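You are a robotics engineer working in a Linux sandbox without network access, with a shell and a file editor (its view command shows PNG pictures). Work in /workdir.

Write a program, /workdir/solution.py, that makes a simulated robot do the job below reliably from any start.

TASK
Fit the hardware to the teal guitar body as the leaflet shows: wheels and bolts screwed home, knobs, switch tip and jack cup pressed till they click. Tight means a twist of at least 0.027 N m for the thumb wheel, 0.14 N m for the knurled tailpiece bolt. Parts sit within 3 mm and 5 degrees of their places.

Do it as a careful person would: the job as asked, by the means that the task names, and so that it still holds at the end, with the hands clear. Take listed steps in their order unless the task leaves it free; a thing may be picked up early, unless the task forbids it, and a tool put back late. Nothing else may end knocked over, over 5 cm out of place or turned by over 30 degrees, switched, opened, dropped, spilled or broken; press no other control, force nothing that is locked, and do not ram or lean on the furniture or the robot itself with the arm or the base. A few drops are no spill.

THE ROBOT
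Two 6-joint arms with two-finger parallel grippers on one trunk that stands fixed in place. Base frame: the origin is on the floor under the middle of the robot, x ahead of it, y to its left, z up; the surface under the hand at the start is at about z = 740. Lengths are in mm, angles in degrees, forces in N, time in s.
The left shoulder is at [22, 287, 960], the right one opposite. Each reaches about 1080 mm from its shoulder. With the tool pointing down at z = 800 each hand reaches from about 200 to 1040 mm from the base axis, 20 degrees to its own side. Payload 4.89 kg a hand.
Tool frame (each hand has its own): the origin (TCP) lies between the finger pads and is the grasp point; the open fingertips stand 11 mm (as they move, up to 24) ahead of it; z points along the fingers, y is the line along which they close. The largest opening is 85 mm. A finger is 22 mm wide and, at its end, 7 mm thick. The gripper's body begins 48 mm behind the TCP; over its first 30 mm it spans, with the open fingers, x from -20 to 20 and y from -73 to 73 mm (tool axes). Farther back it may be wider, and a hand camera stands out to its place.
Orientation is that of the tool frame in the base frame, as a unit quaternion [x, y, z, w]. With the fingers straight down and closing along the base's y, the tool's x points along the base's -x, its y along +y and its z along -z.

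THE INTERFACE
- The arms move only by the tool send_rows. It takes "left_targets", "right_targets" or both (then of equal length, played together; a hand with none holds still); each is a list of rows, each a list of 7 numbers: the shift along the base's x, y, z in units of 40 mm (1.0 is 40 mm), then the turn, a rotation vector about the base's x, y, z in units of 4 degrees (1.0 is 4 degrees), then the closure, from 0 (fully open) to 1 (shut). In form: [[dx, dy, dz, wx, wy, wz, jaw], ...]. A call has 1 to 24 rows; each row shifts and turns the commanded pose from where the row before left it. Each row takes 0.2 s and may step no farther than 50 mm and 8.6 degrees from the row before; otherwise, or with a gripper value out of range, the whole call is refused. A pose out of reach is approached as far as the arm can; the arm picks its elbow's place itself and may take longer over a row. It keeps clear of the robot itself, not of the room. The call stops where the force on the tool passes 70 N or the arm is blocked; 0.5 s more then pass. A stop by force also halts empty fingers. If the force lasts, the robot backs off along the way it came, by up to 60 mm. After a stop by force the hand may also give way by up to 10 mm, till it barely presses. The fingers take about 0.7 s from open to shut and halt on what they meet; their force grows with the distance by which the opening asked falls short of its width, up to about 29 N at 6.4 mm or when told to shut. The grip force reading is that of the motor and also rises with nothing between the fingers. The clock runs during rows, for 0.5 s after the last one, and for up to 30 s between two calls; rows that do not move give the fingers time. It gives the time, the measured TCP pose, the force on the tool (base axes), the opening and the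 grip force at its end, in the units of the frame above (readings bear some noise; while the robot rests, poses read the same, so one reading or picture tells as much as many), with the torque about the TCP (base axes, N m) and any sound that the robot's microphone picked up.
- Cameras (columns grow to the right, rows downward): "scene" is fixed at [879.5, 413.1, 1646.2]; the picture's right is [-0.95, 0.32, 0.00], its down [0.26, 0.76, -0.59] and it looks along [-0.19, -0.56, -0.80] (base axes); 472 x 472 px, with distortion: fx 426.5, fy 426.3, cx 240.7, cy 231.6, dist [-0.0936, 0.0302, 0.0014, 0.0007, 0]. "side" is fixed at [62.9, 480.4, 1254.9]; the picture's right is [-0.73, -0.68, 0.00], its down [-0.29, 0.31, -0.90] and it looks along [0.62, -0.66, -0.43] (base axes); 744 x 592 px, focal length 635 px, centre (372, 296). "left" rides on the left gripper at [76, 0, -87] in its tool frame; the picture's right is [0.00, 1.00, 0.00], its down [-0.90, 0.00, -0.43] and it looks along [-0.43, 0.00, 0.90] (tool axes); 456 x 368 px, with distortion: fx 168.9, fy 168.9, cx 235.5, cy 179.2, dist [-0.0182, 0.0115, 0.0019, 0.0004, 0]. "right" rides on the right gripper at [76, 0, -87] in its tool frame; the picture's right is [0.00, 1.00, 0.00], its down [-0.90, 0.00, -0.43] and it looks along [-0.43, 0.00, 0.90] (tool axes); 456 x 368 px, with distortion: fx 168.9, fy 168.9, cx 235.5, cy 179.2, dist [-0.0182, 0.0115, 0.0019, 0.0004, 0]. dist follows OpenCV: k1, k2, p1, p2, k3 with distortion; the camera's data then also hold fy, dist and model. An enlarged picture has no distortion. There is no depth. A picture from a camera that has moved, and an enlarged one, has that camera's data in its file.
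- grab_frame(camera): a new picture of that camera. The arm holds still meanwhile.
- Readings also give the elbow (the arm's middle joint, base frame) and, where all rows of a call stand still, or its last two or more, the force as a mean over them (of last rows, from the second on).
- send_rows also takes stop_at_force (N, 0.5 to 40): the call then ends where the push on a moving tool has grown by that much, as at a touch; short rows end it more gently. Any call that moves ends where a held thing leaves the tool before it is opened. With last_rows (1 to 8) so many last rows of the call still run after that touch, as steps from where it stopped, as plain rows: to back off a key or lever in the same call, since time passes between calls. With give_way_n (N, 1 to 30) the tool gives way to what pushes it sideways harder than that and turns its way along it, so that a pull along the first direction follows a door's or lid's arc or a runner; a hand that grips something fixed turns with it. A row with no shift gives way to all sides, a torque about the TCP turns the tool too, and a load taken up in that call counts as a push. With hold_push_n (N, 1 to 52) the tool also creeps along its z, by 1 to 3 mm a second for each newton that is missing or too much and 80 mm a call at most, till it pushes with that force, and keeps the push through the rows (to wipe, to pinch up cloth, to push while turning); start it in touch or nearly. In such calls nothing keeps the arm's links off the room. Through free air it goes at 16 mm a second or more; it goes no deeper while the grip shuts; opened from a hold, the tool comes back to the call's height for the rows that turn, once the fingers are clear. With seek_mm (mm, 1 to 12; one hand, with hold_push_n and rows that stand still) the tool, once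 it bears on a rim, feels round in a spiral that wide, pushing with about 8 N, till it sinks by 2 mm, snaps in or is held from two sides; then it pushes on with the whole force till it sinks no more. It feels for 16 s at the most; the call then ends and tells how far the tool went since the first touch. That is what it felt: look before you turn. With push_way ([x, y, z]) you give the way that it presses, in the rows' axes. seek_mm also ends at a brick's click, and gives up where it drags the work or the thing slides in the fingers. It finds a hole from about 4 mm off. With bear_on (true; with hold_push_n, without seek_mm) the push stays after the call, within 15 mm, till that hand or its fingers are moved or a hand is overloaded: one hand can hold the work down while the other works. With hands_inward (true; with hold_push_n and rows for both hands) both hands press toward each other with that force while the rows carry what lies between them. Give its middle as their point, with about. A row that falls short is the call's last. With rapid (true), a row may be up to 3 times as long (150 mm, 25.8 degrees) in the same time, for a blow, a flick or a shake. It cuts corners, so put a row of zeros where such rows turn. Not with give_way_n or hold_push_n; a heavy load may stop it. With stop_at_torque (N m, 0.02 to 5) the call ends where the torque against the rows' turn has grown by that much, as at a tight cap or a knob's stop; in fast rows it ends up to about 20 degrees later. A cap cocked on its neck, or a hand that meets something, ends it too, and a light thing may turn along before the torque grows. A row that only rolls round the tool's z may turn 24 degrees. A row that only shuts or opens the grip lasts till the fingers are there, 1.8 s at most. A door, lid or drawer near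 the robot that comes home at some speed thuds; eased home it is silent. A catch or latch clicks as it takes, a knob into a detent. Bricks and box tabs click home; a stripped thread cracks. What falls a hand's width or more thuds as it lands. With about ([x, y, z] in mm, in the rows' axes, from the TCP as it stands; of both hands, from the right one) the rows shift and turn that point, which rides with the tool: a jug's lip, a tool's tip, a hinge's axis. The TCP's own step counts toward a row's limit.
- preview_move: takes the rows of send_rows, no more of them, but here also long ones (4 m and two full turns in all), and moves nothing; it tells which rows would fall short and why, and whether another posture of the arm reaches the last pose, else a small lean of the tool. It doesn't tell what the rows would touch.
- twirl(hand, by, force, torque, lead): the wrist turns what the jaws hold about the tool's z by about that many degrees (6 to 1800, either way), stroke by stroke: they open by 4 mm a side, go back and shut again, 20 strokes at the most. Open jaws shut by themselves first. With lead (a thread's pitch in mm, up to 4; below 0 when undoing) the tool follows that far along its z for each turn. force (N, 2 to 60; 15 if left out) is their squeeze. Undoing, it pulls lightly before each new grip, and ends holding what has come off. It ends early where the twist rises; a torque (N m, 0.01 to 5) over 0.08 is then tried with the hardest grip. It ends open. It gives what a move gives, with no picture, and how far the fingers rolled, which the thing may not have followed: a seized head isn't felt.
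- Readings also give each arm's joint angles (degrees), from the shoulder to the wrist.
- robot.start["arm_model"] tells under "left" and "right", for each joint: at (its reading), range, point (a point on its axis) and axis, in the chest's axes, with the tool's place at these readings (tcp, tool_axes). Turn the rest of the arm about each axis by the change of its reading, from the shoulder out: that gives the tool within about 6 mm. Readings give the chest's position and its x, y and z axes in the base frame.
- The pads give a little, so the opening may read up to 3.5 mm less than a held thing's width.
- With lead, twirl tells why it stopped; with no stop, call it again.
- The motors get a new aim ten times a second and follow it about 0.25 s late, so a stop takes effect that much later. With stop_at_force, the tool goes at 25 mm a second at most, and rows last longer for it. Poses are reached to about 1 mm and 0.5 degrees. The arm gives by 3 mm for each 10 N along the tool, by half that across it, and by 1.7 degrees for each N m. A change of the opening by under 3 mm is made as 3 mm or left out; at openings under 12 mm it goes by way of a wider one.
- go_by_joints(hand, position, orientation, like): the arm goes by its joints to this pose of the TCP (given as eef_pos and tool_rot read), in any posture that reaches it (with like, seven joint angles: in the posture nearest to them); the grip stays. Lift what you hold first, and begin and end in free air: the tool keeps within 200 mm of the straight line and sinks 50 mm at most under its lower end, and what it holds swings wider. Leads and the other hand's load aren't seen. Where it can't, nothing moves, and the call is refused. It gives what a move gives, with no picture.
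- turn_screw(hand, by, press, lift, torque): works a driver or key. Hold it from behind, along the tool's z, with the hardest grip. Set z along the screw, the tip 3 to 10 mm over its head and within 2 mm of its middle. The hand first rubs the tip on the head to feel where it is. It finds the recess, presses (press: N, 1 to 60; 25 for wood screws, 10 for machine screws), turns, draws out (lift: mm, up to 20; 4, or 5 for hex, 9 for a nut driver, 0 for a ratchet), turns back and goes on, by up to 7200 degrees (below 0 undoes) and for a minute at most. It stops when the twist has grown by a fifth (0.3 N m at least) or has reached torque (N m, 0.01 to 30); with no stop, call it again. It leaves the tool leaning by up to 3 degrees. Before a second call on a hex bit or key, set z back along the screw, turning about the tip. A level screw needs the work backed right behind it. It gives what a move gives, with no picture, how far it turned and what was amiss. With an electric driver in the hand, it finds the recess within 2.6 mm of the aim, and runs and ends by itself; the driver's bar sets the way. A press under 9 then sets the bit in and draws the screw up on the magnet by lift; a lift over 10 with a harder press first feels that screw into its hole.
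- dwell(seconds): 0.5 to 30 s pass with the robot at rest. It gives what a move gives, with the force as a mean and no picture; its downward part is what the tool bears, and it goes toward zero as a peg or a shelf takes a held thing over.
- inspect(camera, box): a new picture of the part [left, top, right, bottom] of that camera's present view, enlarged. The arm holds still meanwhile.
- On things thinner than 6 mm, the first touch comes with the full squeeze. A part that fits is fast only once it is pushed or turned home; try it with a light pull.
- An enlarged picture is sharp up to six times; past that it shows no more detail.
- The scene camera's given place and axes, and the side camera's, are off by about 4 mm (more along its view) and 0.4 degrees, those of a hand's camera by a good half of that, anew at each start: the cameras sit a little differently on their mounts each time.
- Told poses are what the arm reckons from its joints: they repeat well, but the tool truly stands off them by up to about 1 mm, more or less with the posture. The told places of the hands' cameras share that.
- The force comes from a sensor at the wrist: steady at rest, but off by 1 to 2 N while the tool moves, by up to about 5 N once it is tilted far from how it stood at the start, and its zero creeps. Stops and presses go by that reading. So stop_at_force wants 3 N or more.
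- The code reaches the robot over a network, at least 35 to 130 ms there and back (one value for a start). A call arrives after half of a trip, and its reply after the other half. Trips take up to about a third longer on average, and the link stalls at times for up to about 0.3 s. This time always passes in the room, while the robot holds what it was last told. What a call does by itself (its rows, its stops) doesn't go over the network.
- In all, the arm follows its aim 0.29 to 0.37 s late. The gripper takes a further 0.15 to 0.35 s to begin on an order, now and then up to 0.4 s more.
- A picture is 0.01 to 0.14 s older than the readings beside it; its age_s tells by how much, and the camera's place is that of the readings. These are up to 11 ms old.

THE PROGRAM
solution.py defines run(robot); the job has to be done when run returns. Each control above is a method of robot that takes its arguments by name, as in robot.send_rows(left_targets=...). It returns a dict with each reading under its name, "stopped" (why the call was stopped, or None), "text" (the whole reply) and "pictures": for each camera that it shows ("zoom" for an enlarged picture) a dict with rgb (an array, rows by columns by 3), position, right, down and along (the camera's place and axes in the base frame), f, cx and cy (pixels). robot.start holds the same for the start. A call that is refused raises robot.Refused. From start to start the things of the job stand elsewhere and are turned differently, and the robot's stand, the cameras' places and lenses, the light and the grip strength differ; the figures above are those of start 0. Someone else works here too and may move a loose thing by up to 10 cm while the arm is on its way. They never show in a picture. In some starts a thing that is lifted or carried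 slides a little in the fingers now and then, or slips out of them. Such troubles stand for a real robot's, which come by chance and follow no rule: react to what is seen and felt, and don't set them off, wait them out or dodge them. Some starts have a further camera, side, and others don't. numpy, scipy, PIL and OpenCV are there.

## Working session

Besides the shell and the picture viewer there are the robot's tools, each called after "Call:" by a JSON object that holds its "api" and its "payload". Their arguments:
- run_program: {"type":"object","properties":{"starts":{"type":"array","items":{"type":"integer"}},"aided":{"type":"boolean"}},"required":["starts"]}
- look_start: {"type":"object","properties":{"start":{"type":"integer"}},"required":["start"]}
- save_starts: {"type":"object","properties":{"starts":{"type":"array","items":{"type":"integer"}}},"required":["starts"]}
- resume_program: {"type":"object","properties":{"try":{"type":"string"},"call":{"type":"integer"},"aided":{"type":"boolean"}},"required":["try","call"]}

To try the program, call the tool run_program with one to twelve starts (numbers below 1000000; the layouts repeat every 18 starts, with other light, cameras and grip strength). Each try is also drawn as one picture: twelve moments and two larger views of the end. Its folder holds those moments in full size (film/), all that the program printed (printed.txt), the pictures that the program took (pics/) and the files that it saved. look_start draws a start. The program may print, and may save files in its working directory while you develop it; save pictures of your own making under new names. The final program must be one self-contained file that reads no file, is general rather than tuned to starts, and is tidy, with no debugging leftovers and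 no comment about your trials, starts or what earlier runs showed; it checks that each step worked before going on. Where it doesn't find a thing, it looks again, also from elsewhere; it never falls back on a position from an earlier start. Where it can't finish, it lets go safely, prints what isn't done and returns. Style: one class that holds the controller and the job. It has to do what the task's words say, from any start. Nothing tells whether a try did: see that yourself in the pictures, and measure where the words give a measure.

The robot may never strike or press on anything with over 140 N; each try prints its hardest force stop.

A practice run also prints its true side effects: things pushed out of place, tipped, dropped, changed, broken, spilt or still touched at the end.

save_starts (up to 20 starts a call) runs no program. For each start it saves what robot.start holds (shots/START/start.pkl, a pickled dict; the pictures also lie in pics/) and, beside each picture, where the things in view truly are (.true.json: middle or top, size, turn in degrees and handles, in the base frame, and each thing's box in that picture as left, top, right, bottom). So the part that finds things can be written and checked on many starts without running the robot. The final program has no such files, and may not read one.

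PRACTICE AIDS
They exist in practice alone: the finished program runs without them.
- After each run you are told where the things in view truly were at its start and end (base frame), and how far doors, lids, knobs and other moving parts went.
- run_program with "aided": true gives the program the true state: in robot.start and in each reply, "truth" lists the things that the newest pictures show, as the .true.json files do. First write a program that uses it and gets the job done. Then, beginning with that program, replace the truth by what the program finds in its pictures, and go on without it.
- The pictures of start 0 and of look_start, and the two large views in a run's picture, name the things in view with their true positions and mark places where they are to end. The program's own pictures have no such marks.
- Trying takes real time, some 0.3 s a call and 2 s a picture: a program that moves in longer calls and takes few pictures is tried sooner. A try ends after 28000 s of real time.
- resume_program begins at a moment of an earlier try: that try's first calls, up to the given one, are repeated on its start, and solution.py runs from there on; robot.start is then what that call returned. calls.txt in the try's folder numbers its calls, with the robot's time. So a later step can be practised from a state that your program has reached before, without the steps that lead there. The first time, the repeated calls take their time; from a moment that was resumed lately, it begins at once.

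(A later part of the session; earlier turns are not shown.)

Call:
{"api": "run_program", "payload": {"starts": [0], "aided": true}}

```text
start 0: the program ran to its end; ended at 5 s after 9 calls; force stops 0; side effects: none; picture: runs/002_start0/film.png
truly, at the start (base frame, mm): cream pickup middle [913.0, -495.0, 754.0], turned -41.0 degrees; cream pickup middle [796.0, -477.0, 754.0], turned 98.0 degrees; six-saddle bridge middle [513.0, -372.0, 746.0], turned 170.0 degrees; tailpiece middle [630.0, -509.0, 746.0], turned 146.0 degrees; cream switch ring middle [682.0, 145.0, 765.0], turned -90.0 degrees; thumb wheel middle [730.0, 170.0, 766.0], turned -90.0 degrees; knurled tailpiece bolt middle [845.0, 170.0, 758.0], turned -90.0 degrees; orange ribbed knob middle [575.0, 171.0, 748.0], turned -162.0 degrees; black ribbed knob middle [577.0, 100.0, 748.0], turned -2.0 degrees; thumb wheel middle [743.0, 132.0, 758.0], turned -95.0 degrees; knurled tailpiece bolt middle [845.0, 120.0, 758.0], turned -90.0 degrees; orange ribbed knob middle [918.0, 149.0, 748.0], turned 89.0 degrees; black ribbed knob middle [697.0, 211.0, 748.0], turned 80.0 degrees; cream switch tip middle [672.0, 116.0, 761.0], turned 73.0 degrees; jack cup middle [785.0, 120.0, 759.0], turned -90.0 degrees; black lead middle [619.0, 316.0, 743.0]
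truly, at the end (base frame, mm): cream pickup middle [913.0, -495.0, 754.0], turned -41.0 degrees; cream pickup middle [796.0, -477.0, 754.0], turned 98.0 degrees; six-saddle bridge middle [513.0, -372.0, 746.0], turned 170.0 degrees; tailpiece middle [630.0, -509.0, 746.0], turned 146.0 degrees; cream switch ring middle [682.0, 145.0, 765.0], turned -90.0 degrees; thumb wheel middle [730.0, 170.0, 766.0], turned -90.0 degrees; knurled tailpiece bolt middle [845.0, 170.0, 758.0], turned -90.0 degrees; orange ribbed knob middle [575.0, 171.0, 748.0], turned -162.0 degrees; black ribbed knob middle [577.0, 100.0, 748.0], turned -2.0 degrees; thumb wheel middle [743.0, 132.0, 758.0], turned -95.0 degrees; knurled tailpiece bolt middle [845.0, 120.0, 758.0], turned -90.0 degrees; orange ribbed knob middle [918.0, 149.0, 748.0], turned 89.0 degrees; black ribbed knob middle [697.0, 211.0, 748.0], turned 80.0 degrees; cream switch tip middle [672.0, 116.0, 761.0], turned 73.0 degrees; jack cup middle [785.0, 120.0, 759.0], turned -90.0 degrees; teal guitar body middle [710.0, -173.0, 775.0], turned -90.0 degrees
4.7, 0.0, 99.8, 104.5, 90.0, -13.4]
right_elbow: [96.1, -421.0, 1383.9]
left joints allow a turn about the tool's z of: [170.0, -170.0]
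chest position: [0.0, 0.0, 960.0]
chest axes: [[1.0, 0.0, 0.0], [0.0, 1.0, -0.0001], [0.0, 0.0001, 1.0]]
[]
time: 4.6
left_eef_pos: [599.5, 300.1, 1050.5]
left_tool_rot: [0.0, 1.0, 0.0, 0.001]
left_force: [0.7, 0.0, -0.3]
left_torque: [-0.01, 0.09, 0.0]
left_width: 85.2
left_grasp_force: 0.1
left_joint angles: [-1.5, 7.3, 0.0, 95.8, 103.2, 90.0, -1.5]
left_elbow: [114.0, 414.0, 1381.9]
right_eef_pos: [779.9, -149.6, 999.7]
right_tool_rot: [0.001, 0.977, 0.001, 0.215]
right_force: [0.7, -0.5, -0.3]
right_torque: [0.04, 0.08, 0.09]
right_width: 85.2
right_grasp_force: 0.2
right_joint angles: [12.1, 29.4, 0.0, 83.4, 137.2, 95.0, 11.1]
right_elbow: [263.0, -369.0, 1330.2]
right joints allow a turn about the tool's z of: [160.0, -180.0]
chest position: [0.0, -0.1, 960.0]
chest axes: [[1.0, 0.0001, 0.0], [-0.0001, 1.0, 0.0], [0.0, 0.0, 1.0]]
[]
taken
1.42 times; it has an f, cx and cy of its own
{'position': array([ 674.9, -149.5, 1045.9]), 'right': array([-0.0014,  1.    ,  0.0022]), 'down': array([ 0.6361, -0.0008,  0.7716]), 'along': array([ 0.7716,  0.0025, -0.6361]), 'f': 239.9, 'cx': 207.4, 'cy': 257.4, 'age_s': 0.04, 'rgb': (373, 456, 3)}
3.33 times; it has an f, cx and cy of its own
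{'position': array([ 674.9, -149.6, 1045.9]), 'right': array([-0.0015,  1.    ,  0.0023]), 'down': array([ 0.6361, -0.0008,  0.7716]), 'along': array([ 0.7716,  0.0026, -0.636 ]), 'f': 562.7, 'cx': 398.0, 'cy': 536.8, 'age_s': 0.026, 'rgb': (373, 456, 3)}
3.33 times; it has an f, cx and cy of its own
{'position': array([ 674.9, -149.7, 1045.9]), 'right': array([-0.0015,  1.    ,  0.0024]), 'down': array([ 0.6359, -0.0009,  0.7717]), 'along': array([ 0.7717,  0.0027, -0.6359]), 'f': 562.7, 'cx': 28.2, 'cy': 536.8, 'age_s': 0.045, 'rgb': (373, 456, 3)}
3.36 times; it has an f, cx and cy of its own
{'position': array([ 674.9, -149.8, 1045.9]), 'right': array([-0.0015,  1.    ,  0.0025]), 'down': array([ 0.6359, -0.0009,  0.7718]), 'along': array([ 0.7718,  0.0028, -0.6359]), 'f': 567.4, 'cx': 399.3, 'cy': 235.3, 'age_s': 0.028, 'rgb': (373, 456, 3)}
3.36 times; it has an f, cx and cy of its own
{'position': array([ 674.9, -149.8, 1045.9]), 'right': array([-0.0015,  1.    ,  0.0025]), 'down': array([ 0.6359, -0.0009,  0.7718]), 'along': array([ 0.7718,  0.0028, -0.6359]), 'f': 567.8, 'cx': 26.3, 'cy': 235.1, 'age_s': 0.034, 'rgb': (373, 456, 3)}
```

```bash
cd /workdir; ls -R runs/002_start0 | head -60; cat runs/002_start0/calls.txt; head -30 runs/002_start0/printed.txt
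```

```text
runs/002_start0:
calls.txt
film
film.png
pics
printed.txt
solution.py

runs/002_start0/film:
00_0s.png
01_0s.png
02_0s.png
03_5s.png
04_5s.png
05_5s.png
06_5s.png
07_5s.png
08_5s.png
09_5s.png
10_5s.png
11_5s.png

runs/002_start0/pics:
000_left.json
000_left.png
000_right.json
000_right.png
000_scene.json
000_scene.png
000_side.json
000_side.png
001_zoom.json
001_zoom.png
004_right.json
004_right.png
005_zoom.json
005_zoom.png
006_zoom.json
006_zoom.png
007_zoom.json
007_zoom.png
009_zoom.json
009_zoom.png
010_zoom.json
010_zoom.png
1 0.1 s inspect
2 1.9 s send_rows
3 4.6 s send_rows
4 4.7 s grab_frame
5 4.8 s inspect
6 5.0 s inspect
7 5.1 s inspect
8 5.2 s inspect
9 5.4 s inspect
2.66 times; it has an f, cx and cy of its own
{'position': array([  62.9,  480.4, 1254.9]), 'right': array([-0.7311, -0.6822,  0.    ]), 'down': array([-0.2932,  0.3143, -0.9029]), 'along': array([ 0.616 , -0.6601, -0.4298]), 'f': 1686.4, 'cx': 829.0, 'cy': 444.8, 'age_s': 0.107, 'rgb': (592, 744, 3)}
time: 1.9
left_eef_pos: [599.6, 300.1, 1050.3]
left_tool_rot: [0.001, 1.0, -0.002, 0.0]
left_force: [0.6, 0.1, 0.2]
left_torque: [0.0, 0.07, -0.01]
left_width: 85.2
left_grasp_force: 0.1
left_joint angles: [-1.6, 7.3, 0.0, 95.8, 103.2, 89.8, -1.6]
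left_elbow: [115.0, 415.0, 1382.0]
right_eef_pos: [591.3, -409.1, 1043.0]
right_tool_rot: [0.0, 1.0, 0.0, 0.0]
right_force: [-0.1, 0.0, 0.1]
right_torque: [-0.01, -0.01, 0.0]
right_width: 85.2
right_grasp_force: 0.1
right_joint angles: [-13.4, 4.7, 0.0, 99.8, 104.5, 90.0, -13.4]
right_elbow: [96.1, -421.0, 1383.9]
left joints allow a turn about the tool's z of: [170.0, -170.0]
chest position: [0.0, 0.0, 960.0]
chest axes: [[1.0, 0.0, 0.0], [0.0, 1.0, -0.0001], [0.0, 0.0001, 1.0]]
[]
time: 4.6
left_eef_pos: [599.5, 300.1, 1050.5]
left_tool_rot: [0.0, 1.0, 0.0, 0.001]
left_force: [0.7, 0.0, -0.3]
left_torque: [-0.01, 0.09, 0.0]
left_width: 85.2
left_grasp_force: 0.1
```

View /workdir/runs/002_start0/film.png

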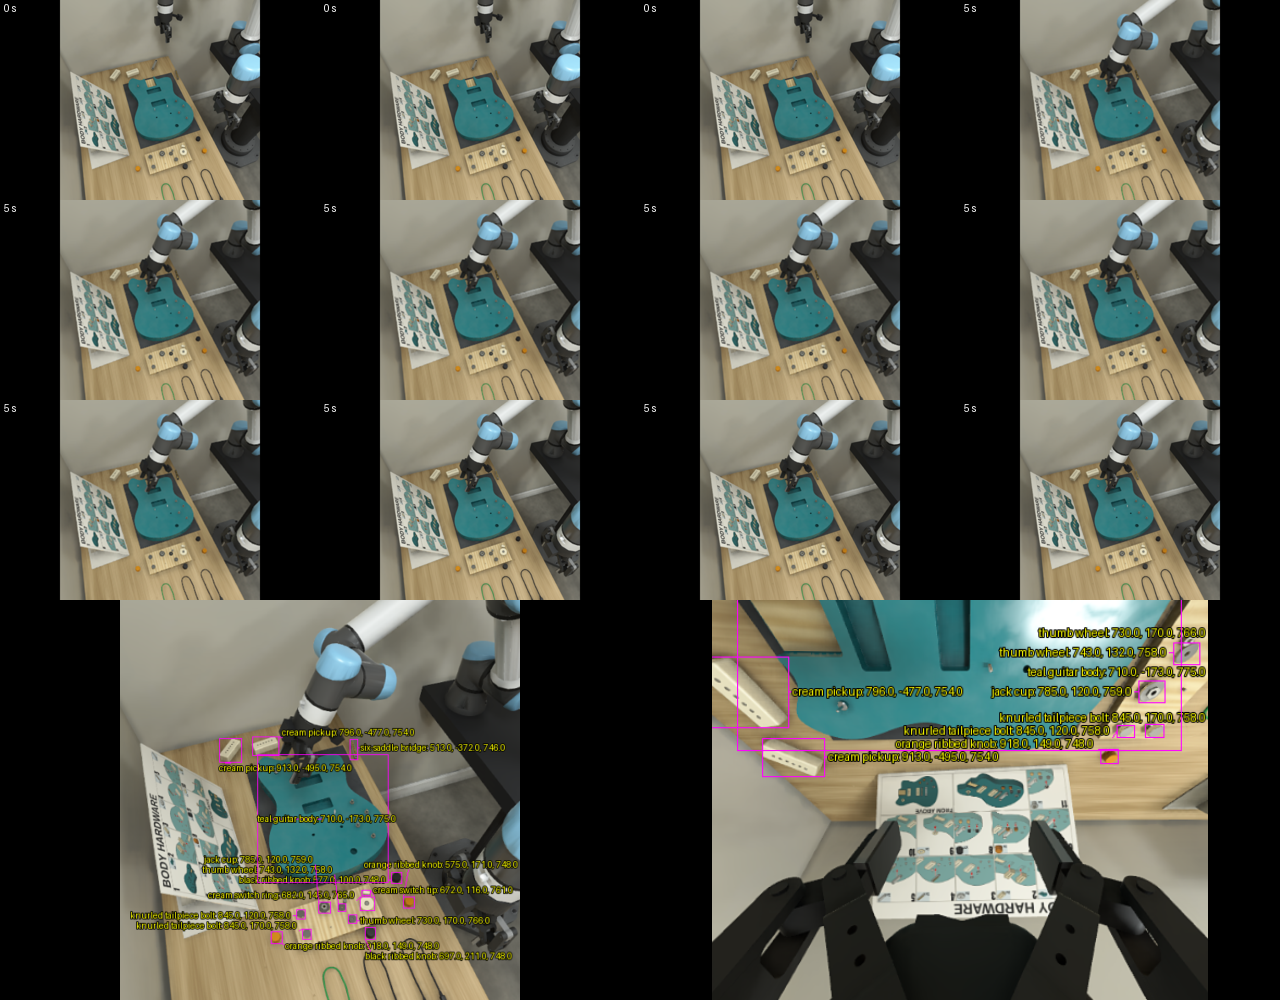

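View /workdir/runs/002_start0/pics/001_zoom.png

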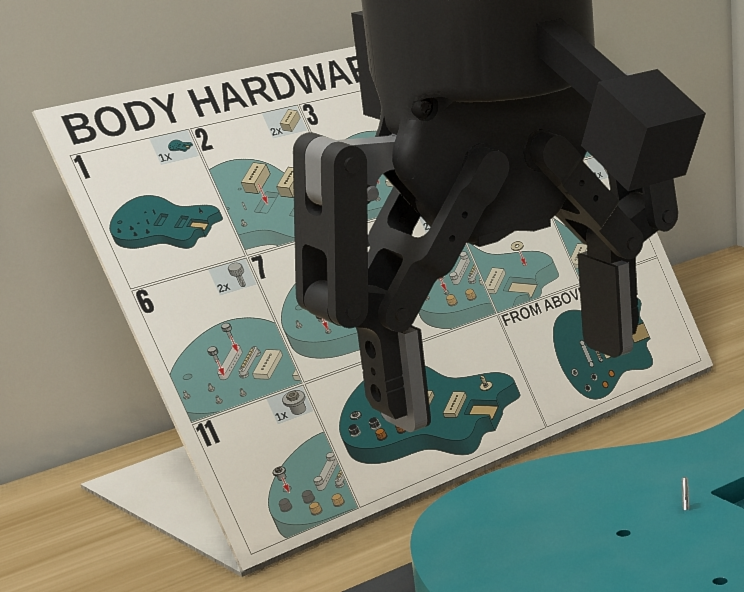

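```bash
cd /workdir; cat > solution.py <<'E'
import numpy as np, cv2
from scipy.spatial.transform import Rotation as R

def run(robot):
    st=robot.start
    def goto(hand,p,rot,jaw=0):
        nonlocal st
        p0=np.array(st[hand+'_eef_pos']); r0=R.from_quat(st[hand+'_tool_rot'])
        d=np.array(p)-p0; w=(rot*r0.inv()).as_rotvec(degrees=True)
        n=int(max(np.ceil(np.linalg.norm(d)/40),np.ceil(np.linalg.norm(w)/8),1))
        st=robot.send_rows(**{hand+'_targets':[list(d/n/40)+list(w/n/4)+[jaw]]*n})
    down=R.from_quat([0,1,0,0])
    goto('left',[600,400,1050],down)
    goto('right',[800,-130,1080],R.from_euler('y',-55,degrees=True)*down)
    r=robot.grab_frame(camera='right')
    H,W=373,456
    big=np.zeros((H*4,W*4,3),np.uint8)
    x0,y0=140,50; w,h=52,42.5
    for i in range(4):
        for j in range(4):
            r=robot.inspect(camera='right',box=[x0+j*w,y0+i*h,x0+(j+1)*w,y0+(i+1)*h])
            p=r['pictures']['zoom']
            print(r['text'],p['f'],p['cx'],p['cy'],p['rgb'].shape)
            big[i*H:(i+1)*H,j*W:(j+1)*W]=cv2.resize(p['rgb'],(W,H))
    cv2.imwrite('leaf.png',big[::-1,::-1,::-1])
E
```

```text
(no output)
```

Call:
{"api": "run_program", "payload": {"starts": [0], "aided": true}}

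```text
start 0: the program ran to its end; ended at 7 s after 19 calls; force stops 0; side effects: none; picture: runs/003_start0/film.png
truly, at the start (base frame, mm): cream pickup middle [913.0, -495.0, 754.0], turned -41.0 degrees; cream pickup middle [796.0, -477.0, 754.0], turned 98.0 degrees; six-saddle bridge middle [513.0, -372.0, 746.0], turned 170.0 degrees; tailpiece middle [630.0, -509.0, 746.0], turned 146.0 degrees; cream switch ring middle [682.0, 145.0, 765.0], turned -90.0 degrees; thumb wheel middle [730.0, 170.0, 766.0], turned -90.0 degrees; knurled tailpiece bolt middle [845.0, 170.0, 758.0], turned -90.0 degrees; orange ribbed knob middle [575.0, 171.0, 748.0], turned -162.0 degrees; black ribbed knob middle [577.0, 100.0, 748.0], turned -2.0 degrees; thumb wheel middle [743.0, 132.0, 758.0], turned -95.0 degrees; knurled tailpiece bolt middle [845.0, 120.0, 758.0], turned -90.0 degrees; orange ribbed knob middle [918.0, 149.0, 748.0], turned 89.0 degrees; black ribbed knob middle [697.0, 211.0, 748.0], turned 80.0 degrees; cream switch tip middle [672.0, 116.0, 761.0], turned 73.0 degrees; jack cup middle [785.0, 120.0, 759.0], turned -90.0 degrees; black lead middle [619.0, 316.0, 743.0]
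truly, at the end (base frame, mm): cream pickup middle [913.0, -495.0, 754.0], turned -41.0 degrees; cream pickup middle [796.0, -477.0, 754.0], turned 98.0 degrees; six-saddle bridge middle [513.0, -372.0, 746.0], turned 170.0 degrees; tailpiece middle [630.0, -509.0, 746.0], turned 146.0 degrees; cream switch ring middle [682.0, 145.0, 765.0], turned -90.0 degrees; thumb wheel middle [730.0, 170.0, 766.0], turned -90.0 degrees; knurled tailpiece bolt middle [845.0, 170.0, 758.0], turned -90.0 degrees; orange ribbed knob middle [575.0, 171.0, 748.0], turned -162.0 degrees; black ribbed knob middle [577.0, 100.0, 748.0], turned -2.0 degrees; thumb wheel middle [743.0, 132.0, 758.0], turned -95.0 degrees; knurled tailpiece bolt middle [845.0, 120.0, 758.0], turned -90.0 degrees; orange ribbed knob middle [918.0, 149.0, 748.0], turned 89.0 degrees; black ribbed knob middle [697.0, 211.0, 748.0], turned 80.0 degrees; cream switch tip middle [672.0, 116.0, 761.0], turned 73.0 degrees; jack cup middle [785.0, 120.0, 759.0], turned -90.0 degrees; black plug middle [600.0, 409.0, 746.0], turned 129.0 degrees
8.57 times; it has an f, cx and cy of its own 1446.9 829.2 1121.0 (373, 456, 3)
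8.58 times; it has an f, cx and cy of its own 1449.7 380.0 1121.7 (373, 456, 3)
8.58 times; it has an f, cx and cy of its own 1449.7 -70.7 1121.7 (373, 456, 3)
8.62 times; it has an f, cx and cy of its own 1455.3 -523.2 1126.0 (373, 456, 3)
8.60 times; it has an f, cx and cy of its own 1452.5 830.1 754.1 (373, 456, 3)
8.65 times; it has an f, cx and cy of its own 1460.9 380.5 755.7 (373, 456, 3)
8.63 times; it has an f, cx and cy of its own 1458.1 -71.7 755.0 (373, 456, 3)
8.60 times; it has an f, cx and cy of its own 1452.5 -520.6 754.1 (373, 456, 3)
8.67 times; it has an f, cx and cy of its own 1464.4 833.6 387.3 (373, 456, 3)
8.73 times; it has an f, cx and cy of its own 1475.0 381.2 387.6 (373, 456, 3)
8.73 times; it has an f, cx and cy of its own 1475.0 -74.4 387.6 (373, 456, 3)
8.67 times; it has an f, cx and cy of its own 1464.4 -525.8 387.3 (373, 456, 3)
8.70 times; it has an f, cx and cy of its own 1469.1 834.8 16.5 (373, 456, 3)
8.75 times; it has an f, cx and cy of its own 1477.9 381.2 15.2 (373, 456, 3)
8.75 times; it has an f, cx and cy of its own 1477.9 -74.7 15.2 (373, 456, 3)
8.68 times; it has an f, cx and cy of its own 1466.7 -525.9 16.8 (373, 456, 3)
```

```bash
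cd /workdir; ls runs/003_start0; ls
```

```text
calls.txt
film
film.png
leaf.png
pics
printed.txt
solution.py
pics
runs
shots
solution.py
start0
tmp
```

View /workdir/runs/003_start0/leaf.png

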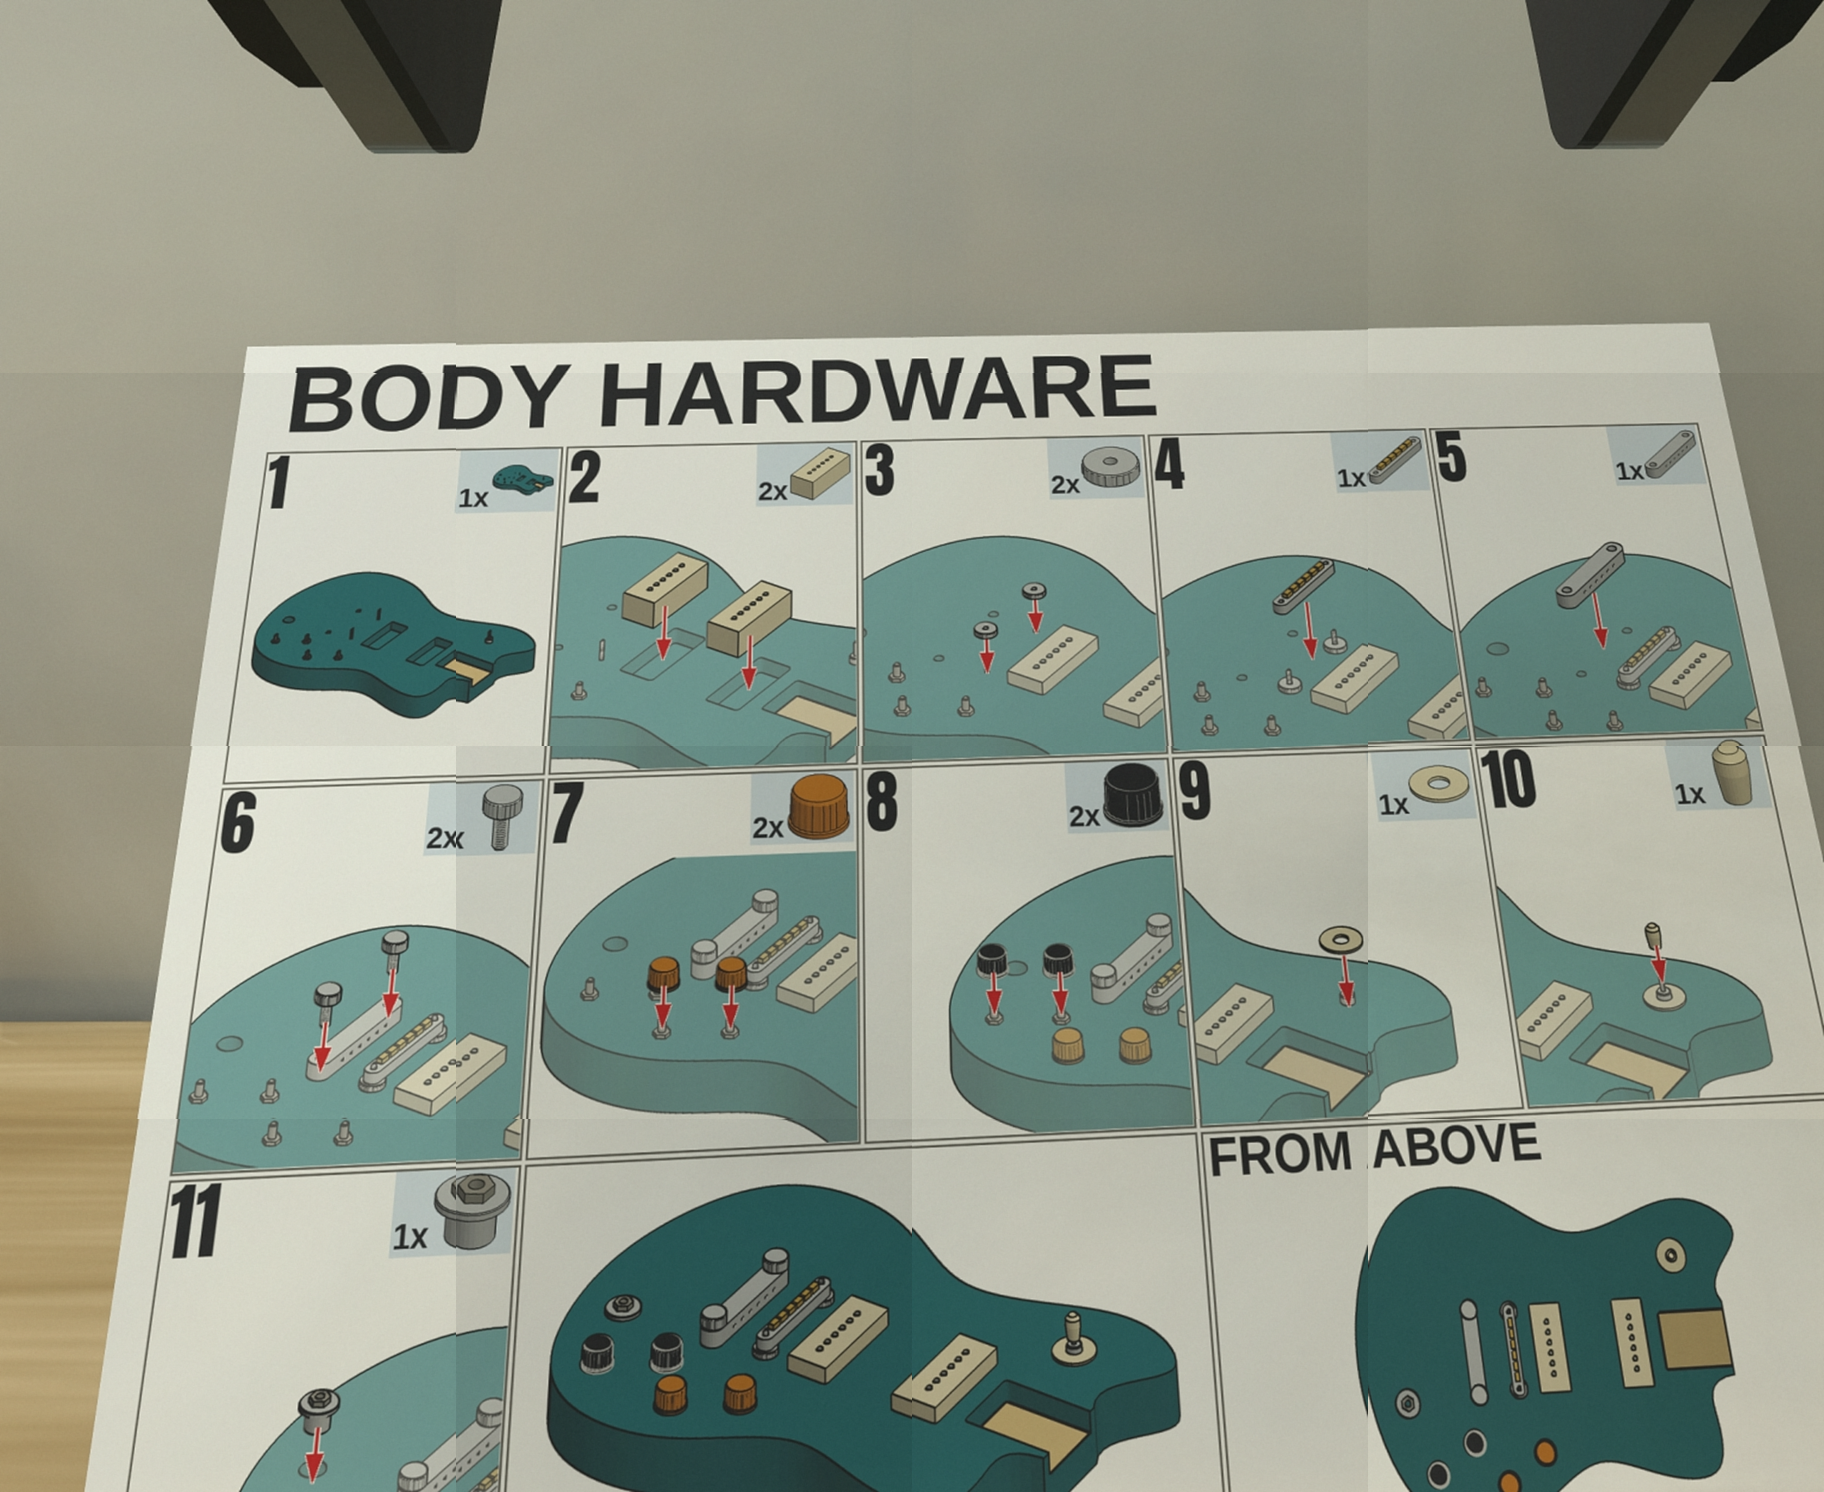

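```bash
cd /workdir; grep -E "==|wheel|tip|body|ring|cup|bolt" tmp/truth18.txt | sed 's/\.0//g; s/\[\]//' | awk '/==/{printf "\n%s ",$2; next}{printf "|%s", $0}' | sed 's/  */ /g; s/cream switch //g; s/knurled tailpiece //g; s/teal guitar//; s/thumb //g'; echo; grep -E "pickup|bridge|tailpiece \[|knob" tmp/truth18.txt | awk '{print $(NF-4), $(NF-3), $(NF-2),$(NF-1)}' | awk '{print $2,$3,$4}' | sort | uniq -c; cut -d[ -f1 tmp/truth18.txt | sort | uniq -c | grep -v ==
```

```text
0 | ring [682, 145, 765] -90 0 [764, 766] | tip [672, 116, 761] 73 84 [753, 770] | jack cup [785, 120, 759] -90 0 [748, 770] | bolt [845, 120, 758] -90 0 [743, 774] | bolt [845, 170, 758] -90 0 [743, 774] | wheel [730, 170, 766] -90 0 [764, 769] | wheel [743, 132, 758] -95 0 [756, 761] 
1 | ring [682, -5, 765] -90 0 [764, 766] | tip [784, -9, 761] -136 84 [753, 770] | jack cup [785, -30, 759] -90 0 [748, 770] | bolt [845, -30, 758] -90 0 [743, 774] | bolt [845, 20, 758] -90 0 [743, 774] |  body [710, -322, 775] -90 0 [743, 807] | wheel [730, -30, 766] -90 0 [764, 769] | wheel [730, 20, 766] -90 0 [764, 769] 
2 | ring [732, 145, 765] -90 0 [764, 766] | tip [731, 109, 761] -98 84 [753, 770] | jack cup [835, 120, 759] -90 0 [748, 770] | bolt [895, 120, 758] -90 0 [743, 774] | bolt [895, 170, 758] -90 0 [743, 774] | wheel [780, 120, 766] -90 0 [764, 769] | wheel [780, 170, 766] -90 0 [764, 769] 
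3 | ring [732, 45, 765] -90 0 [764, 766] | tip [763, 4, 761] 155 84 [753, 770] | jack cup [835, 20, 759] -90 0 [748, 770] | bolt [895, 20, 758] -90 0 [743, 774] | bolt [895, 70, 758] -90 0 [743, 774] | wheel [780, 20, 766] -90 0 [764, 769] | wheel [780, 70, 766] -90 0 [764, 769] 
4 | ring [682, 45, 765] -90 0 [764, 766] | tip [670, 22, 761] -136 84 [753, 770] | jack cup [785, 20, 759] -90 0 [748, 770] | bolt [845, 20, 758] -90 0 [743, 774] | bolt [845, 70, 758] -90 0 [743, 774] | wheel [730, 20, 766] -90 0 [764, 769] | wheel [730, 70, 766] -90 0 [764, 769] 
5 | ring [582, 95, 765] -90 0 [764, 766] | tip [597, 51, 761] -57 84 [753, 770] | jack cup [685, 70, 759] -90 0 [748, 770] | bolt [745, 70, 758] -90 0 [743, 774] | bolt [745, 120, 758] -90 0 [743, 774] | wheel [630, 70, 766] -90 0 [764, 769] | wheel [630, 120, 766] -90 0 [764, 769] 
6 | ring [682, 45, 765] -90 0 [764, 766] | tip [801, 89, 762] 85 84 [752, 771] | jack cup [785, 20, 759] -90 0 [748, 770] | bolt [845, 20, 758] -90 0 [743, 774] | bolt [845, 70, 758] -90 0 [743, 774] | wheel [726, 33, 762] -96 25 [755, 770] | wheel [730, 70, 766] -90 0 [764, 769] 
7 | ring [682, -5, 765] -90 0 [764, 766] | tip [805, 18, 761] -112 84 [753, 770] | jack cup [785, -30, 759] -90 0 [748, 770] | bolt [845, -30, 758] -90 0 [743, 774] | bolt [845, 20, 758] -90 0 [743, 774] | wheel [730, -30, 766] -90 0 [764, 769] | wheel [730, 20, 766] -90 0 [764, 769] 
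8 | ring [732, 145, 765] -90 0 [764, 766] | tip [761, 150, 761] -4 84 [753, 770] | jack cup [835, 120, 759] -90 0 [748, 770] | bolt [895, 120, 758] -90 0 [743, 774] | bolt [895, 170, 758] -90 0 [743, 774] |  body [760, -172, 775] -90 0 [743, 807] | wheel [780, 120, 766] -90 0 [764, 769] | wheel [780, 170, 766] -90 0 [764, 769] 
9 | ring [732, 95, 765] -90 0 [764, 766] | tip [756, 136, 761] 0 84 [753, 770] | jack cup [835, 70, 759] -90 0 [748, 770] | bolt [895, 70, 758] -90 0 [743, 774] | bolt [895, 120, 758] -90 0 [743, 774] | wheel [780, 70, 766] -90 0 [764, 769] | wheel [780, 120, 766] -90 0 [764, 769] 
10 | ring [682, 145, 765] -90 0 [764, 766] | tip [785, 170, 765] -90 0 [756, 774] | jack cup [785, 120, 759] -90 0 [748, 770] | bolt [845, 120, 758] -90 0 [743, 774] | bolt [845, 170, 758] -90 0 [743, 774] |  body [710, -173, 775] -90 0 [743, 807] | wheel [730, 120, 766] -90 0 [764, 769] | wheel [730, 170, 766] -90 0 [764, 769] 
11 | ring [732, 145, 765] -90 0 [764, 766] | tip [853, 169, 761] -62 84 [753, 770] | jack cup [835, 120, 759] -90 0 [748, 770] | bolt [895, 120, 758] -90 0 [743, 774] | bolt [895, 170, 758] -90 0 [743, 774] | wheel [780, 170, 766] -90 0 [764, 769] | wheel [792, 126, 763] -85 27 [755, 771] 
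12 | ring [582, 45, 765] -90 0 [764, 766] | tip [714, 51, 761] -101 84 [753, 770] | jack cup [685, 20, 759] -90 0 [748, 770] | bolt [745, 20, 758] -90 0 [743, 774] | bolt [745, 70, 758] -90 0 [743, 774] |  body [610, -272, 775] -90 0 [743, 807] | wheel [630, 70, 766] -90 0 [764, 769] | wheel [675, 62, 758] -79 0 [756, 761] 
13 | ring [632, 145, 765] -90 0 [764, 766] | tip [621, 183, 761] -53 84 [753, 770] | jack cup [735, 120, 759] -90 0 [748, 770] | bolt [795, 120, 758] -90 0 [743, 774] | bolt [795, 170, 758] -90 0 [743, 774] |  body [660, -172, 775] -90 0 [743, 807] | wheel [680, 170, 766] -90 0 [764, 769] | wheel [685, 131, 763] -93 28 [755, 771] 
14 | ring [732, 145, 765] -90 0 [764, 766] | tip [771, 145, 761] 170 84 [753, 770] | jack cup [835, 120, 759] -90 0 [748, 770] | bolt [895, 120, 758] -90 0 [743, 774] | bolt [895, 170, 758] -90 0 [743, 774] | wheel [780, 120, 766] -90 0 [764, 769] | wheel [780, 170, 766] -90 0 [764, 769] 
15 | ring [532, -55, 765] -90 0 [764, 766] | tip [558, -85, 761] 79 84 [753, 770] | jack cup [635, -80, 759] -90 0 [748, 770] | bolt [695, -80, 758] -90 0 [743, 774] | bolt [695, -30, 758] -90 0 [743, 774] |  body [560, -372, 775] -90 0 [743, 807] | wheel [580, -80, 766] -90 0 [764, 769] | wheel [580, -30, 766] -90 0 [764, 769] 
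16 | ring [632, 145, 765] -90 0 [764, 766] | tip [650, 74, 745] -10 84 [737, 754] | jack cup [735, 120, 759] -90 0 [748, 770] | bolt [795, 120, 758] -90 0 [743, 774] | bolt [795, 170, 758] -90 0 [743, 774] |  body [660, -173, 775] -90 0 [743, 807] | wheel [680, 170, 766] -90 0 [764, 769] | wheel [692, 131, 758] -96 0 [756, 761] 
17 | ring [582, 145, 765] -90 0 [764, 766] | tip [611, 140, 761] -154 84 [753, 770] | jack cup [685, 120, 759] -90 0 [748, 770] | bolt [745, 120, 758] -90 0 [743, 774] | bolt [745, 170, 758] -90 0 [743, 774] | wheel [630, 170, 766] -90 0 [764, 769] | wheel [643, 132, 758] -92 0 [756, 761] 
     36 0 [740.0, 753.0]
     72 0 [740.0, 756.0]
     36 0 [740.0, 768.0]
     10     black lead 
     36     black ribbed knob 
     36     cream pickup 
     18     cream switch ring 
     18     cream switch tip 
      1     green lead 
     18     jack cup 
     36     knurled tailpiece bolt 
     36     orange ribbed knob 
     18     six-saddle bridge 
     18     tailpiece 
      7     teal guitar body 
     36     thumb wheel 
```

Call:
{"api": "look_start", "payload": {"start": 6}}

```text
time: 0.0
left_eef_pos: [560.0, 24.4, 1049.6]
left_tool_rot: [0.0, 1.0, 0.0, 0.0]
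left_force: [0.0, 0.0, 0.0]
left_torque: [0.0, 0.0, 0.0]
left_width: 85.2
left_grasp_force: 0.0
left_joint angles: [26.2, 18.9, 0.0, 81.4, 100.3, 90.0, 26.2]
left_elbow: [181.0, 352.9, 1362.0]
right_eef_pos: [507.6, -353.1, 1065.2]
right_tool_rot: [0.0, 1.0, 0.0, 0.001]
right_force: [0.0, 0.0, 0.0]
right_torque: [0.0, 0.0, 0.0]
right_width: 85.2
right_grasp_force: 0.1
right_joint angles: [-8.7, -7.1, 0.0, 108.1, 101.1, 90.0, -8.7]
right_elbow: [8.9, -405.1, 1382.0]
chest position: [0.0, -0.2, 960.1]
chest axes: [[1.0, 0.0, 0.0], [0.0, 1.0, 0.0], [0.0, 0.0, 1.0]]
pictures: runs/004_start6/pics/000_scene.png, runs/004_start6/pics/000_right.png, runs/004_start6/pics/000_left.png, runs/004_start6/pics/000_side.png
```

```bash
cd /workdir; cat > tmp/base.py <<'E'
import numpy as np, cv2, pickle, time
from scipy.spatial.transform import Rotation as R
DOWN=R.from_quat([0,1,0,0])
def yawed(a): return R.from_euler('z',a,degrees=True)*DOWN
class B:
    def __init__(s,robot):
        s.r=robot; s.st=robot.start; s.log=[]; s.jaw={'left':0,'right':0}
        s.truth=robot.start.get('truth')
    def pose(s,h): return np.array(s.st[h+'_eef_pos']),R.from_quat(s.st[h+'_tool_rot'])
    def goto(s,h,p,rot=None,jaw=None,step=40,**kw):
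        p0,r0=s.pose(h)
        if rot is None: rot=r0
        if jaw is not None: s.jaw[h]=jaw
        d=np.array(p)-p0; w=(rot*r0.inv()).as_rotvec(degrees=True)
        n=int(max(np.ceil(np.linalg.norm(d)/step),np.ceil(np.linalg.norm(w)/8),1))
        row=list(d/n/40)+list(w/n/4)+[s.jaw[h]]
        while n>0:
            s.st=s.r.send_rows(**{h+'_targets':[row]*min(n,24)},**kw); n-=24
        s.show(h,p)
        return s.st
    def rows(s,h,rows,**kw):
        s.st=s.r.send_rows(**{h+'_targets':rows},**kw); s.show(h); return s.st
    def show(s,h,p=None):
        st=s.st
        print(f"t={st['time']} {h} aim={None if p is None else np.round(p,2)} pos={st[h+'_eef_pos']} q={st[h+'_tool_rot']} F={st[h+'_force']} T={st[h+'_torque']} w={st[h+'_width']} g={st[h+'_grasp_force']} stop={st['stopped']}")
        extra=[l for l in st['text'].split('\n') if not l.startswith(('left','right','chest','time'))]
        if extra: print('    ',extra)
    def campose(s,h):
        p,r=s.pose(h); M=r.as_matrix()
        return p+M@[76,0,-87], M@np.array([[0,1,0],[-.903,0,-.43],[-.43,0,.903]]).T
    def zoom(s,h,pt,half,name=None):
        c,M=s.campose(h); v=M.T@(np.array(pt)-c); u=235.5+168.9*v[0]/v[2]; w=179.2+168.9*v[1]/v[2]
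        k=max(168.9*half/v[2],31)
        r=s.r.inspect(camera=h,box=[max(u-k*1.22,0),max(w-k,0),min(u+k*1.22,456),min(w+k,368)])
        p=r['pictures']['zoom']
        s.log.append(dict(name=name,hand=h,pic=p,pos=s.st[h+'_eef_pos'],rot=s.st[h+'_tool_rot'],aim=np.array(pt),truth=r.get('truth')))
        return p
    def save(s): pickle.dump(s.log,open('log.pkl','wb'))
E
cat tmp/base.py > solution.py; cat >> solution.py <<'E'
def run(robot):
    b=B(robot)
    print(robot.start['truth'])
    # tray
    b.goto('left',[760,145,900],DOWN)
    robot.grab_frame(camera='left')
    for n,p in dict(ring=[682,145,765],tip=[672,116,761],w1=[730,170,766],w2=[738,126,760],cup=[785,120,762],hole=[785,170,756],b1=[845,120,765]).items():
        b.goto('left',[p[0]-10,p[1],815],DOWN)
        b.zoom('left',p,25,n)
    b.goto('left',[640,130,830],DOWN)
    for n,p in dict(ring=[682,145,765],w1=[730,170,766],w2=[738,126,760],cup=[785,120,762],b1=[845,120,765]).items():
        b.zoom('left',p,25,n+'low')
    for n,p in dict(k1=[575,171,748],k2=[577,100,748]).items():
        b.goto('left',[p[0]-10,p[1],800],DOWN)
        b.zoom('left',p,25,n)
    b.goto('left',[600,300,1000],DOWN)
    for n,p in dict(pk=[796,-477,760],br=[513,-372,750],tp=[630,-509,750]).items():
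        b.goto('right',[p[0]+20,p[1],860],DOWN)
        b.zoom('right',p,50,n)
    b.goto('right',[750,-180,1000],DOWN)
    r=robot.grab_frame(camera='right')
    print(r['truth'])
    for x in (620,790):
        for y in (-320,-180,-40):
            b.zoom('right',[x,y,790],80,'body')
    b.save()
E
```

```text
(no output)
```

Call:
{"api": "run_program", "payload": {"starts": [0], "aided": true}}

```text
start 0: the program ran to its end; ended at 31 s after 41 calls; force stops 0; side effects: none; picture: runs/005_start0/film.png
truly, at the start (base frame, mm): cream pickup middle [913.0, -495.0, 754.0], turned -41.0 degrees; cream pickup middle [796.0, -477.0, 754.0], turned 98.0 degrees; six-saddle bridge middle [513.0, -372.0, 746.0], turned 170.0 degrees; tailpiece middle [630.0, -509.0, 746.0], turned 146.0 degrees; cream switch ring middle [682.0, 145.0, 765.0], turned -90.0 degrees; thumb wheel middle [730.0, 170.0, 766.0], turned -90.0 degrees; knurled tailpiece bolt middle [845.0, 170.0, 758.0], turned -90.0 degrees; orange ribbed knob middle [575.0, 171.0, 748.0], turned -162.0 degrees; black ribbed knob middle [577.0, 100.0, 748.0], turned -2.0 degrees; thumb wheel middle [743.0, 132.0, 758.0], turned -95.0 degrees; knurled tailpiece bolt middle [845.0, 120.0, 758.0], turned -90.0 degrees; orange ribbed knob middle [918.0, 149.0, 748.0], turned 89.0 degrees; black ribbed knob middle [697.0, 211.0, 748.0], turned 80.0 degrees; cream switch tip middle [672.0, 116.0, 761.0], turned 73.0 degrees; jack cup middle [785.0, 120.0, 759.0], turned -90.0 degrees; black lead middle [619.0, 316.0, 743.0]
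truly, at the end (base frame, mm): cream pickup middle [913.0, -495.0, 754.0], turned -41.0 degrees; cream pickup middle [796.0, -477.0, 754.0], turned 98.0 degrees; six-saddle bridge middle [513.0, -372.0, 746.0], turned 170.0 degrees; tailpiece middle [630.0, -509.0, 746.0], turned 146.0 degrees; cream switch ring middle [682.0, 145.0, 765.0], turned -90.0 degrees; thumb wheel middle [730.0, 170.0, 766.0], turned -90.0 degrees; knurled tailpiece bolt middle [845.0, 170.0, 758.0], turned -90.0 degrees; orange ribbed knob middle [575.0, 171.0, 748.0], turned -162.0 degrees; black ribbed knob middle [577.0, 100.0, 748.0], turned -2.0 degrees; thumb wheel middle [743.0, 132.0, 758.0], turned -95.0 degrees; knurled tailpiece bolt middle [845.0, 120.0, 758.0], turned -90.0 degrees; orange ribbed knob middle [918.0, 149.0, 748.0], turned 89.0 degrees; black ribbed knob middle [697.0, 211.0, 748.0], turned 80.0 degrees; cream switch tip middle [672.0, 116.0, 761.0], turned 73.0 degrees; jack cup middle [785.0, 120.0, 759.0], turned -90.0 degrees; teal guitar body middle [710.0, -173.0, 775.0], turned -90.0 degrees
 q=[0.003, 1.0, -0.002, -0.001] F=[-0.3, 0.1, 0.0] T=[0.03, -0.06, -0.01] w=85.2 g=0.0 stop=None
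     ['hardest press of base, trunk or arm so far: 31 N', 'stops so far: 2']
[{'name': 'cream pickup', 'centre': [913.0, -495.0, 754.0], 'size': [35.0, 85.0, 28.0], 'yaw': -41.0, 'tilt': 0, 'foot_top_z': [740.0, 768.0]}, {'name': 'cream pickup', 'centre': [796.0, -477.0, 754.0], 'size': [35.0, 85.0, 28.0], 'yaw': 98.0, 'tilt': 0, 'foot_top_z': [740.0, 768.0]}, {'name': 'six-saddle bridge', 'centre': [513.0, -372.0, 746.0], 'size': [13.0, 88.0, 13.0], 'yaw': 170.0, 'tilt': 0, 'foot_top_z': [740.0, 753.0]}, {'name': 'tailpiece', 'centre': [630.0, -509.0, 746.0], 'size': [18.0, 102.0, 13.0], 'yaw': 146.0, 'tilt': 0, 'foot_top_z': [740.0, 753.0]}, {'name': 'cream switch ring', 'centre': [682.0, 145.0, 765.0], 'size': [35.0, 35.0, 2.0], 'yaw': -90.0, 'tilt': 0, 'foot_top_z': [764.0, 766.0]}, {'name': 'thumb wheel', 'centre': [730.0, 170.0, 766.0], 'size': [20.0, 20.0, 5.0], 'yaw': -90.0, 'tilt': 0, 'foot_top_z': [764.0, 769.0]}, {'name': 'knurled tailpiece bolt', 'centre': [845.0, 170.0, 758.0], 'size': [20.0, 20.0, 31.0], 'yaw': -90.0, 'tilt': 0, 'foot_top_z': [743.0, 774.0]}, {'name': 'orange ribbed knob', 'centre': [575.0, 171.0, 748.0], 'size': [25.0, 25.0, 16.0], 'yaw': -162.0, 'tilt': 0, 'foot_top_z': [740.0, 756.0]}, {'name': 'black ribbed knob', 'centre': [577.0, 100.0, 748.0], 'size': [25.0, 25.0, 16.0], 'yaw': -2.0, 'tilt': 0, 'foot_top_z': [740.0, 756.0]}, {'name': 'thumb wheel', 'centre': [743.0, 132.0, 758.0], 'size': [20.0, 20.0, 5.0], 'yaw': -95.0, 'tilt': 0, 'foot_top_z': [756.0, 761.0]}, {'name': 'knurled tailpiece bolt', 'centre': [845.0, 120.0, 758.0], 'size': [20.0, 20.0, 31.0], 'yaw': -90.0, 'tilt': 0, 'foot_top_z': [743.0, 774.0]}, {'name': 'orange ribbed knob', 'centre': [918.0, 149.0, 748.0], 'size': [25.0, 25.0, 16.0], 'yaw': 89.0, 'tilt': 0, 'foot_top_z':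 [740.0, 756.0]}, {'name': 'black ribbed knob', 'centre': [697.0, 211.0, 748.0], 'size': [25.0, 25.0, 16.0], 'yaw': 80.0, 'tilt': 0, 'foot_top_z': [740.0, 756.0]}, {'name': 'cream switch tip', 'centre': [672.0, 116.0, 761.0], 'size': [12.0, 12.0, 18.0], 'yaw': 73.0, 'tilt': 84, 'foot_top_z': [753.0, 770.0]}, {'name': 'jack cup', 'centre': [785.0, 120.0, 759.0], 'size': [28.0, 28.0, 22.0], 'yaw': -90.0, 'tilt': 0, 'foot_top_z': [748.0, 770.0]}, {'name': 'teal guitar body', 'centre': [710.0, -173.0, 775.0], 'size': [450.0, 328.0, 64.0], 'yaw': -90.0, 'tilt': 0, 'foot_top_z': [743.0, 807.0]}]
```

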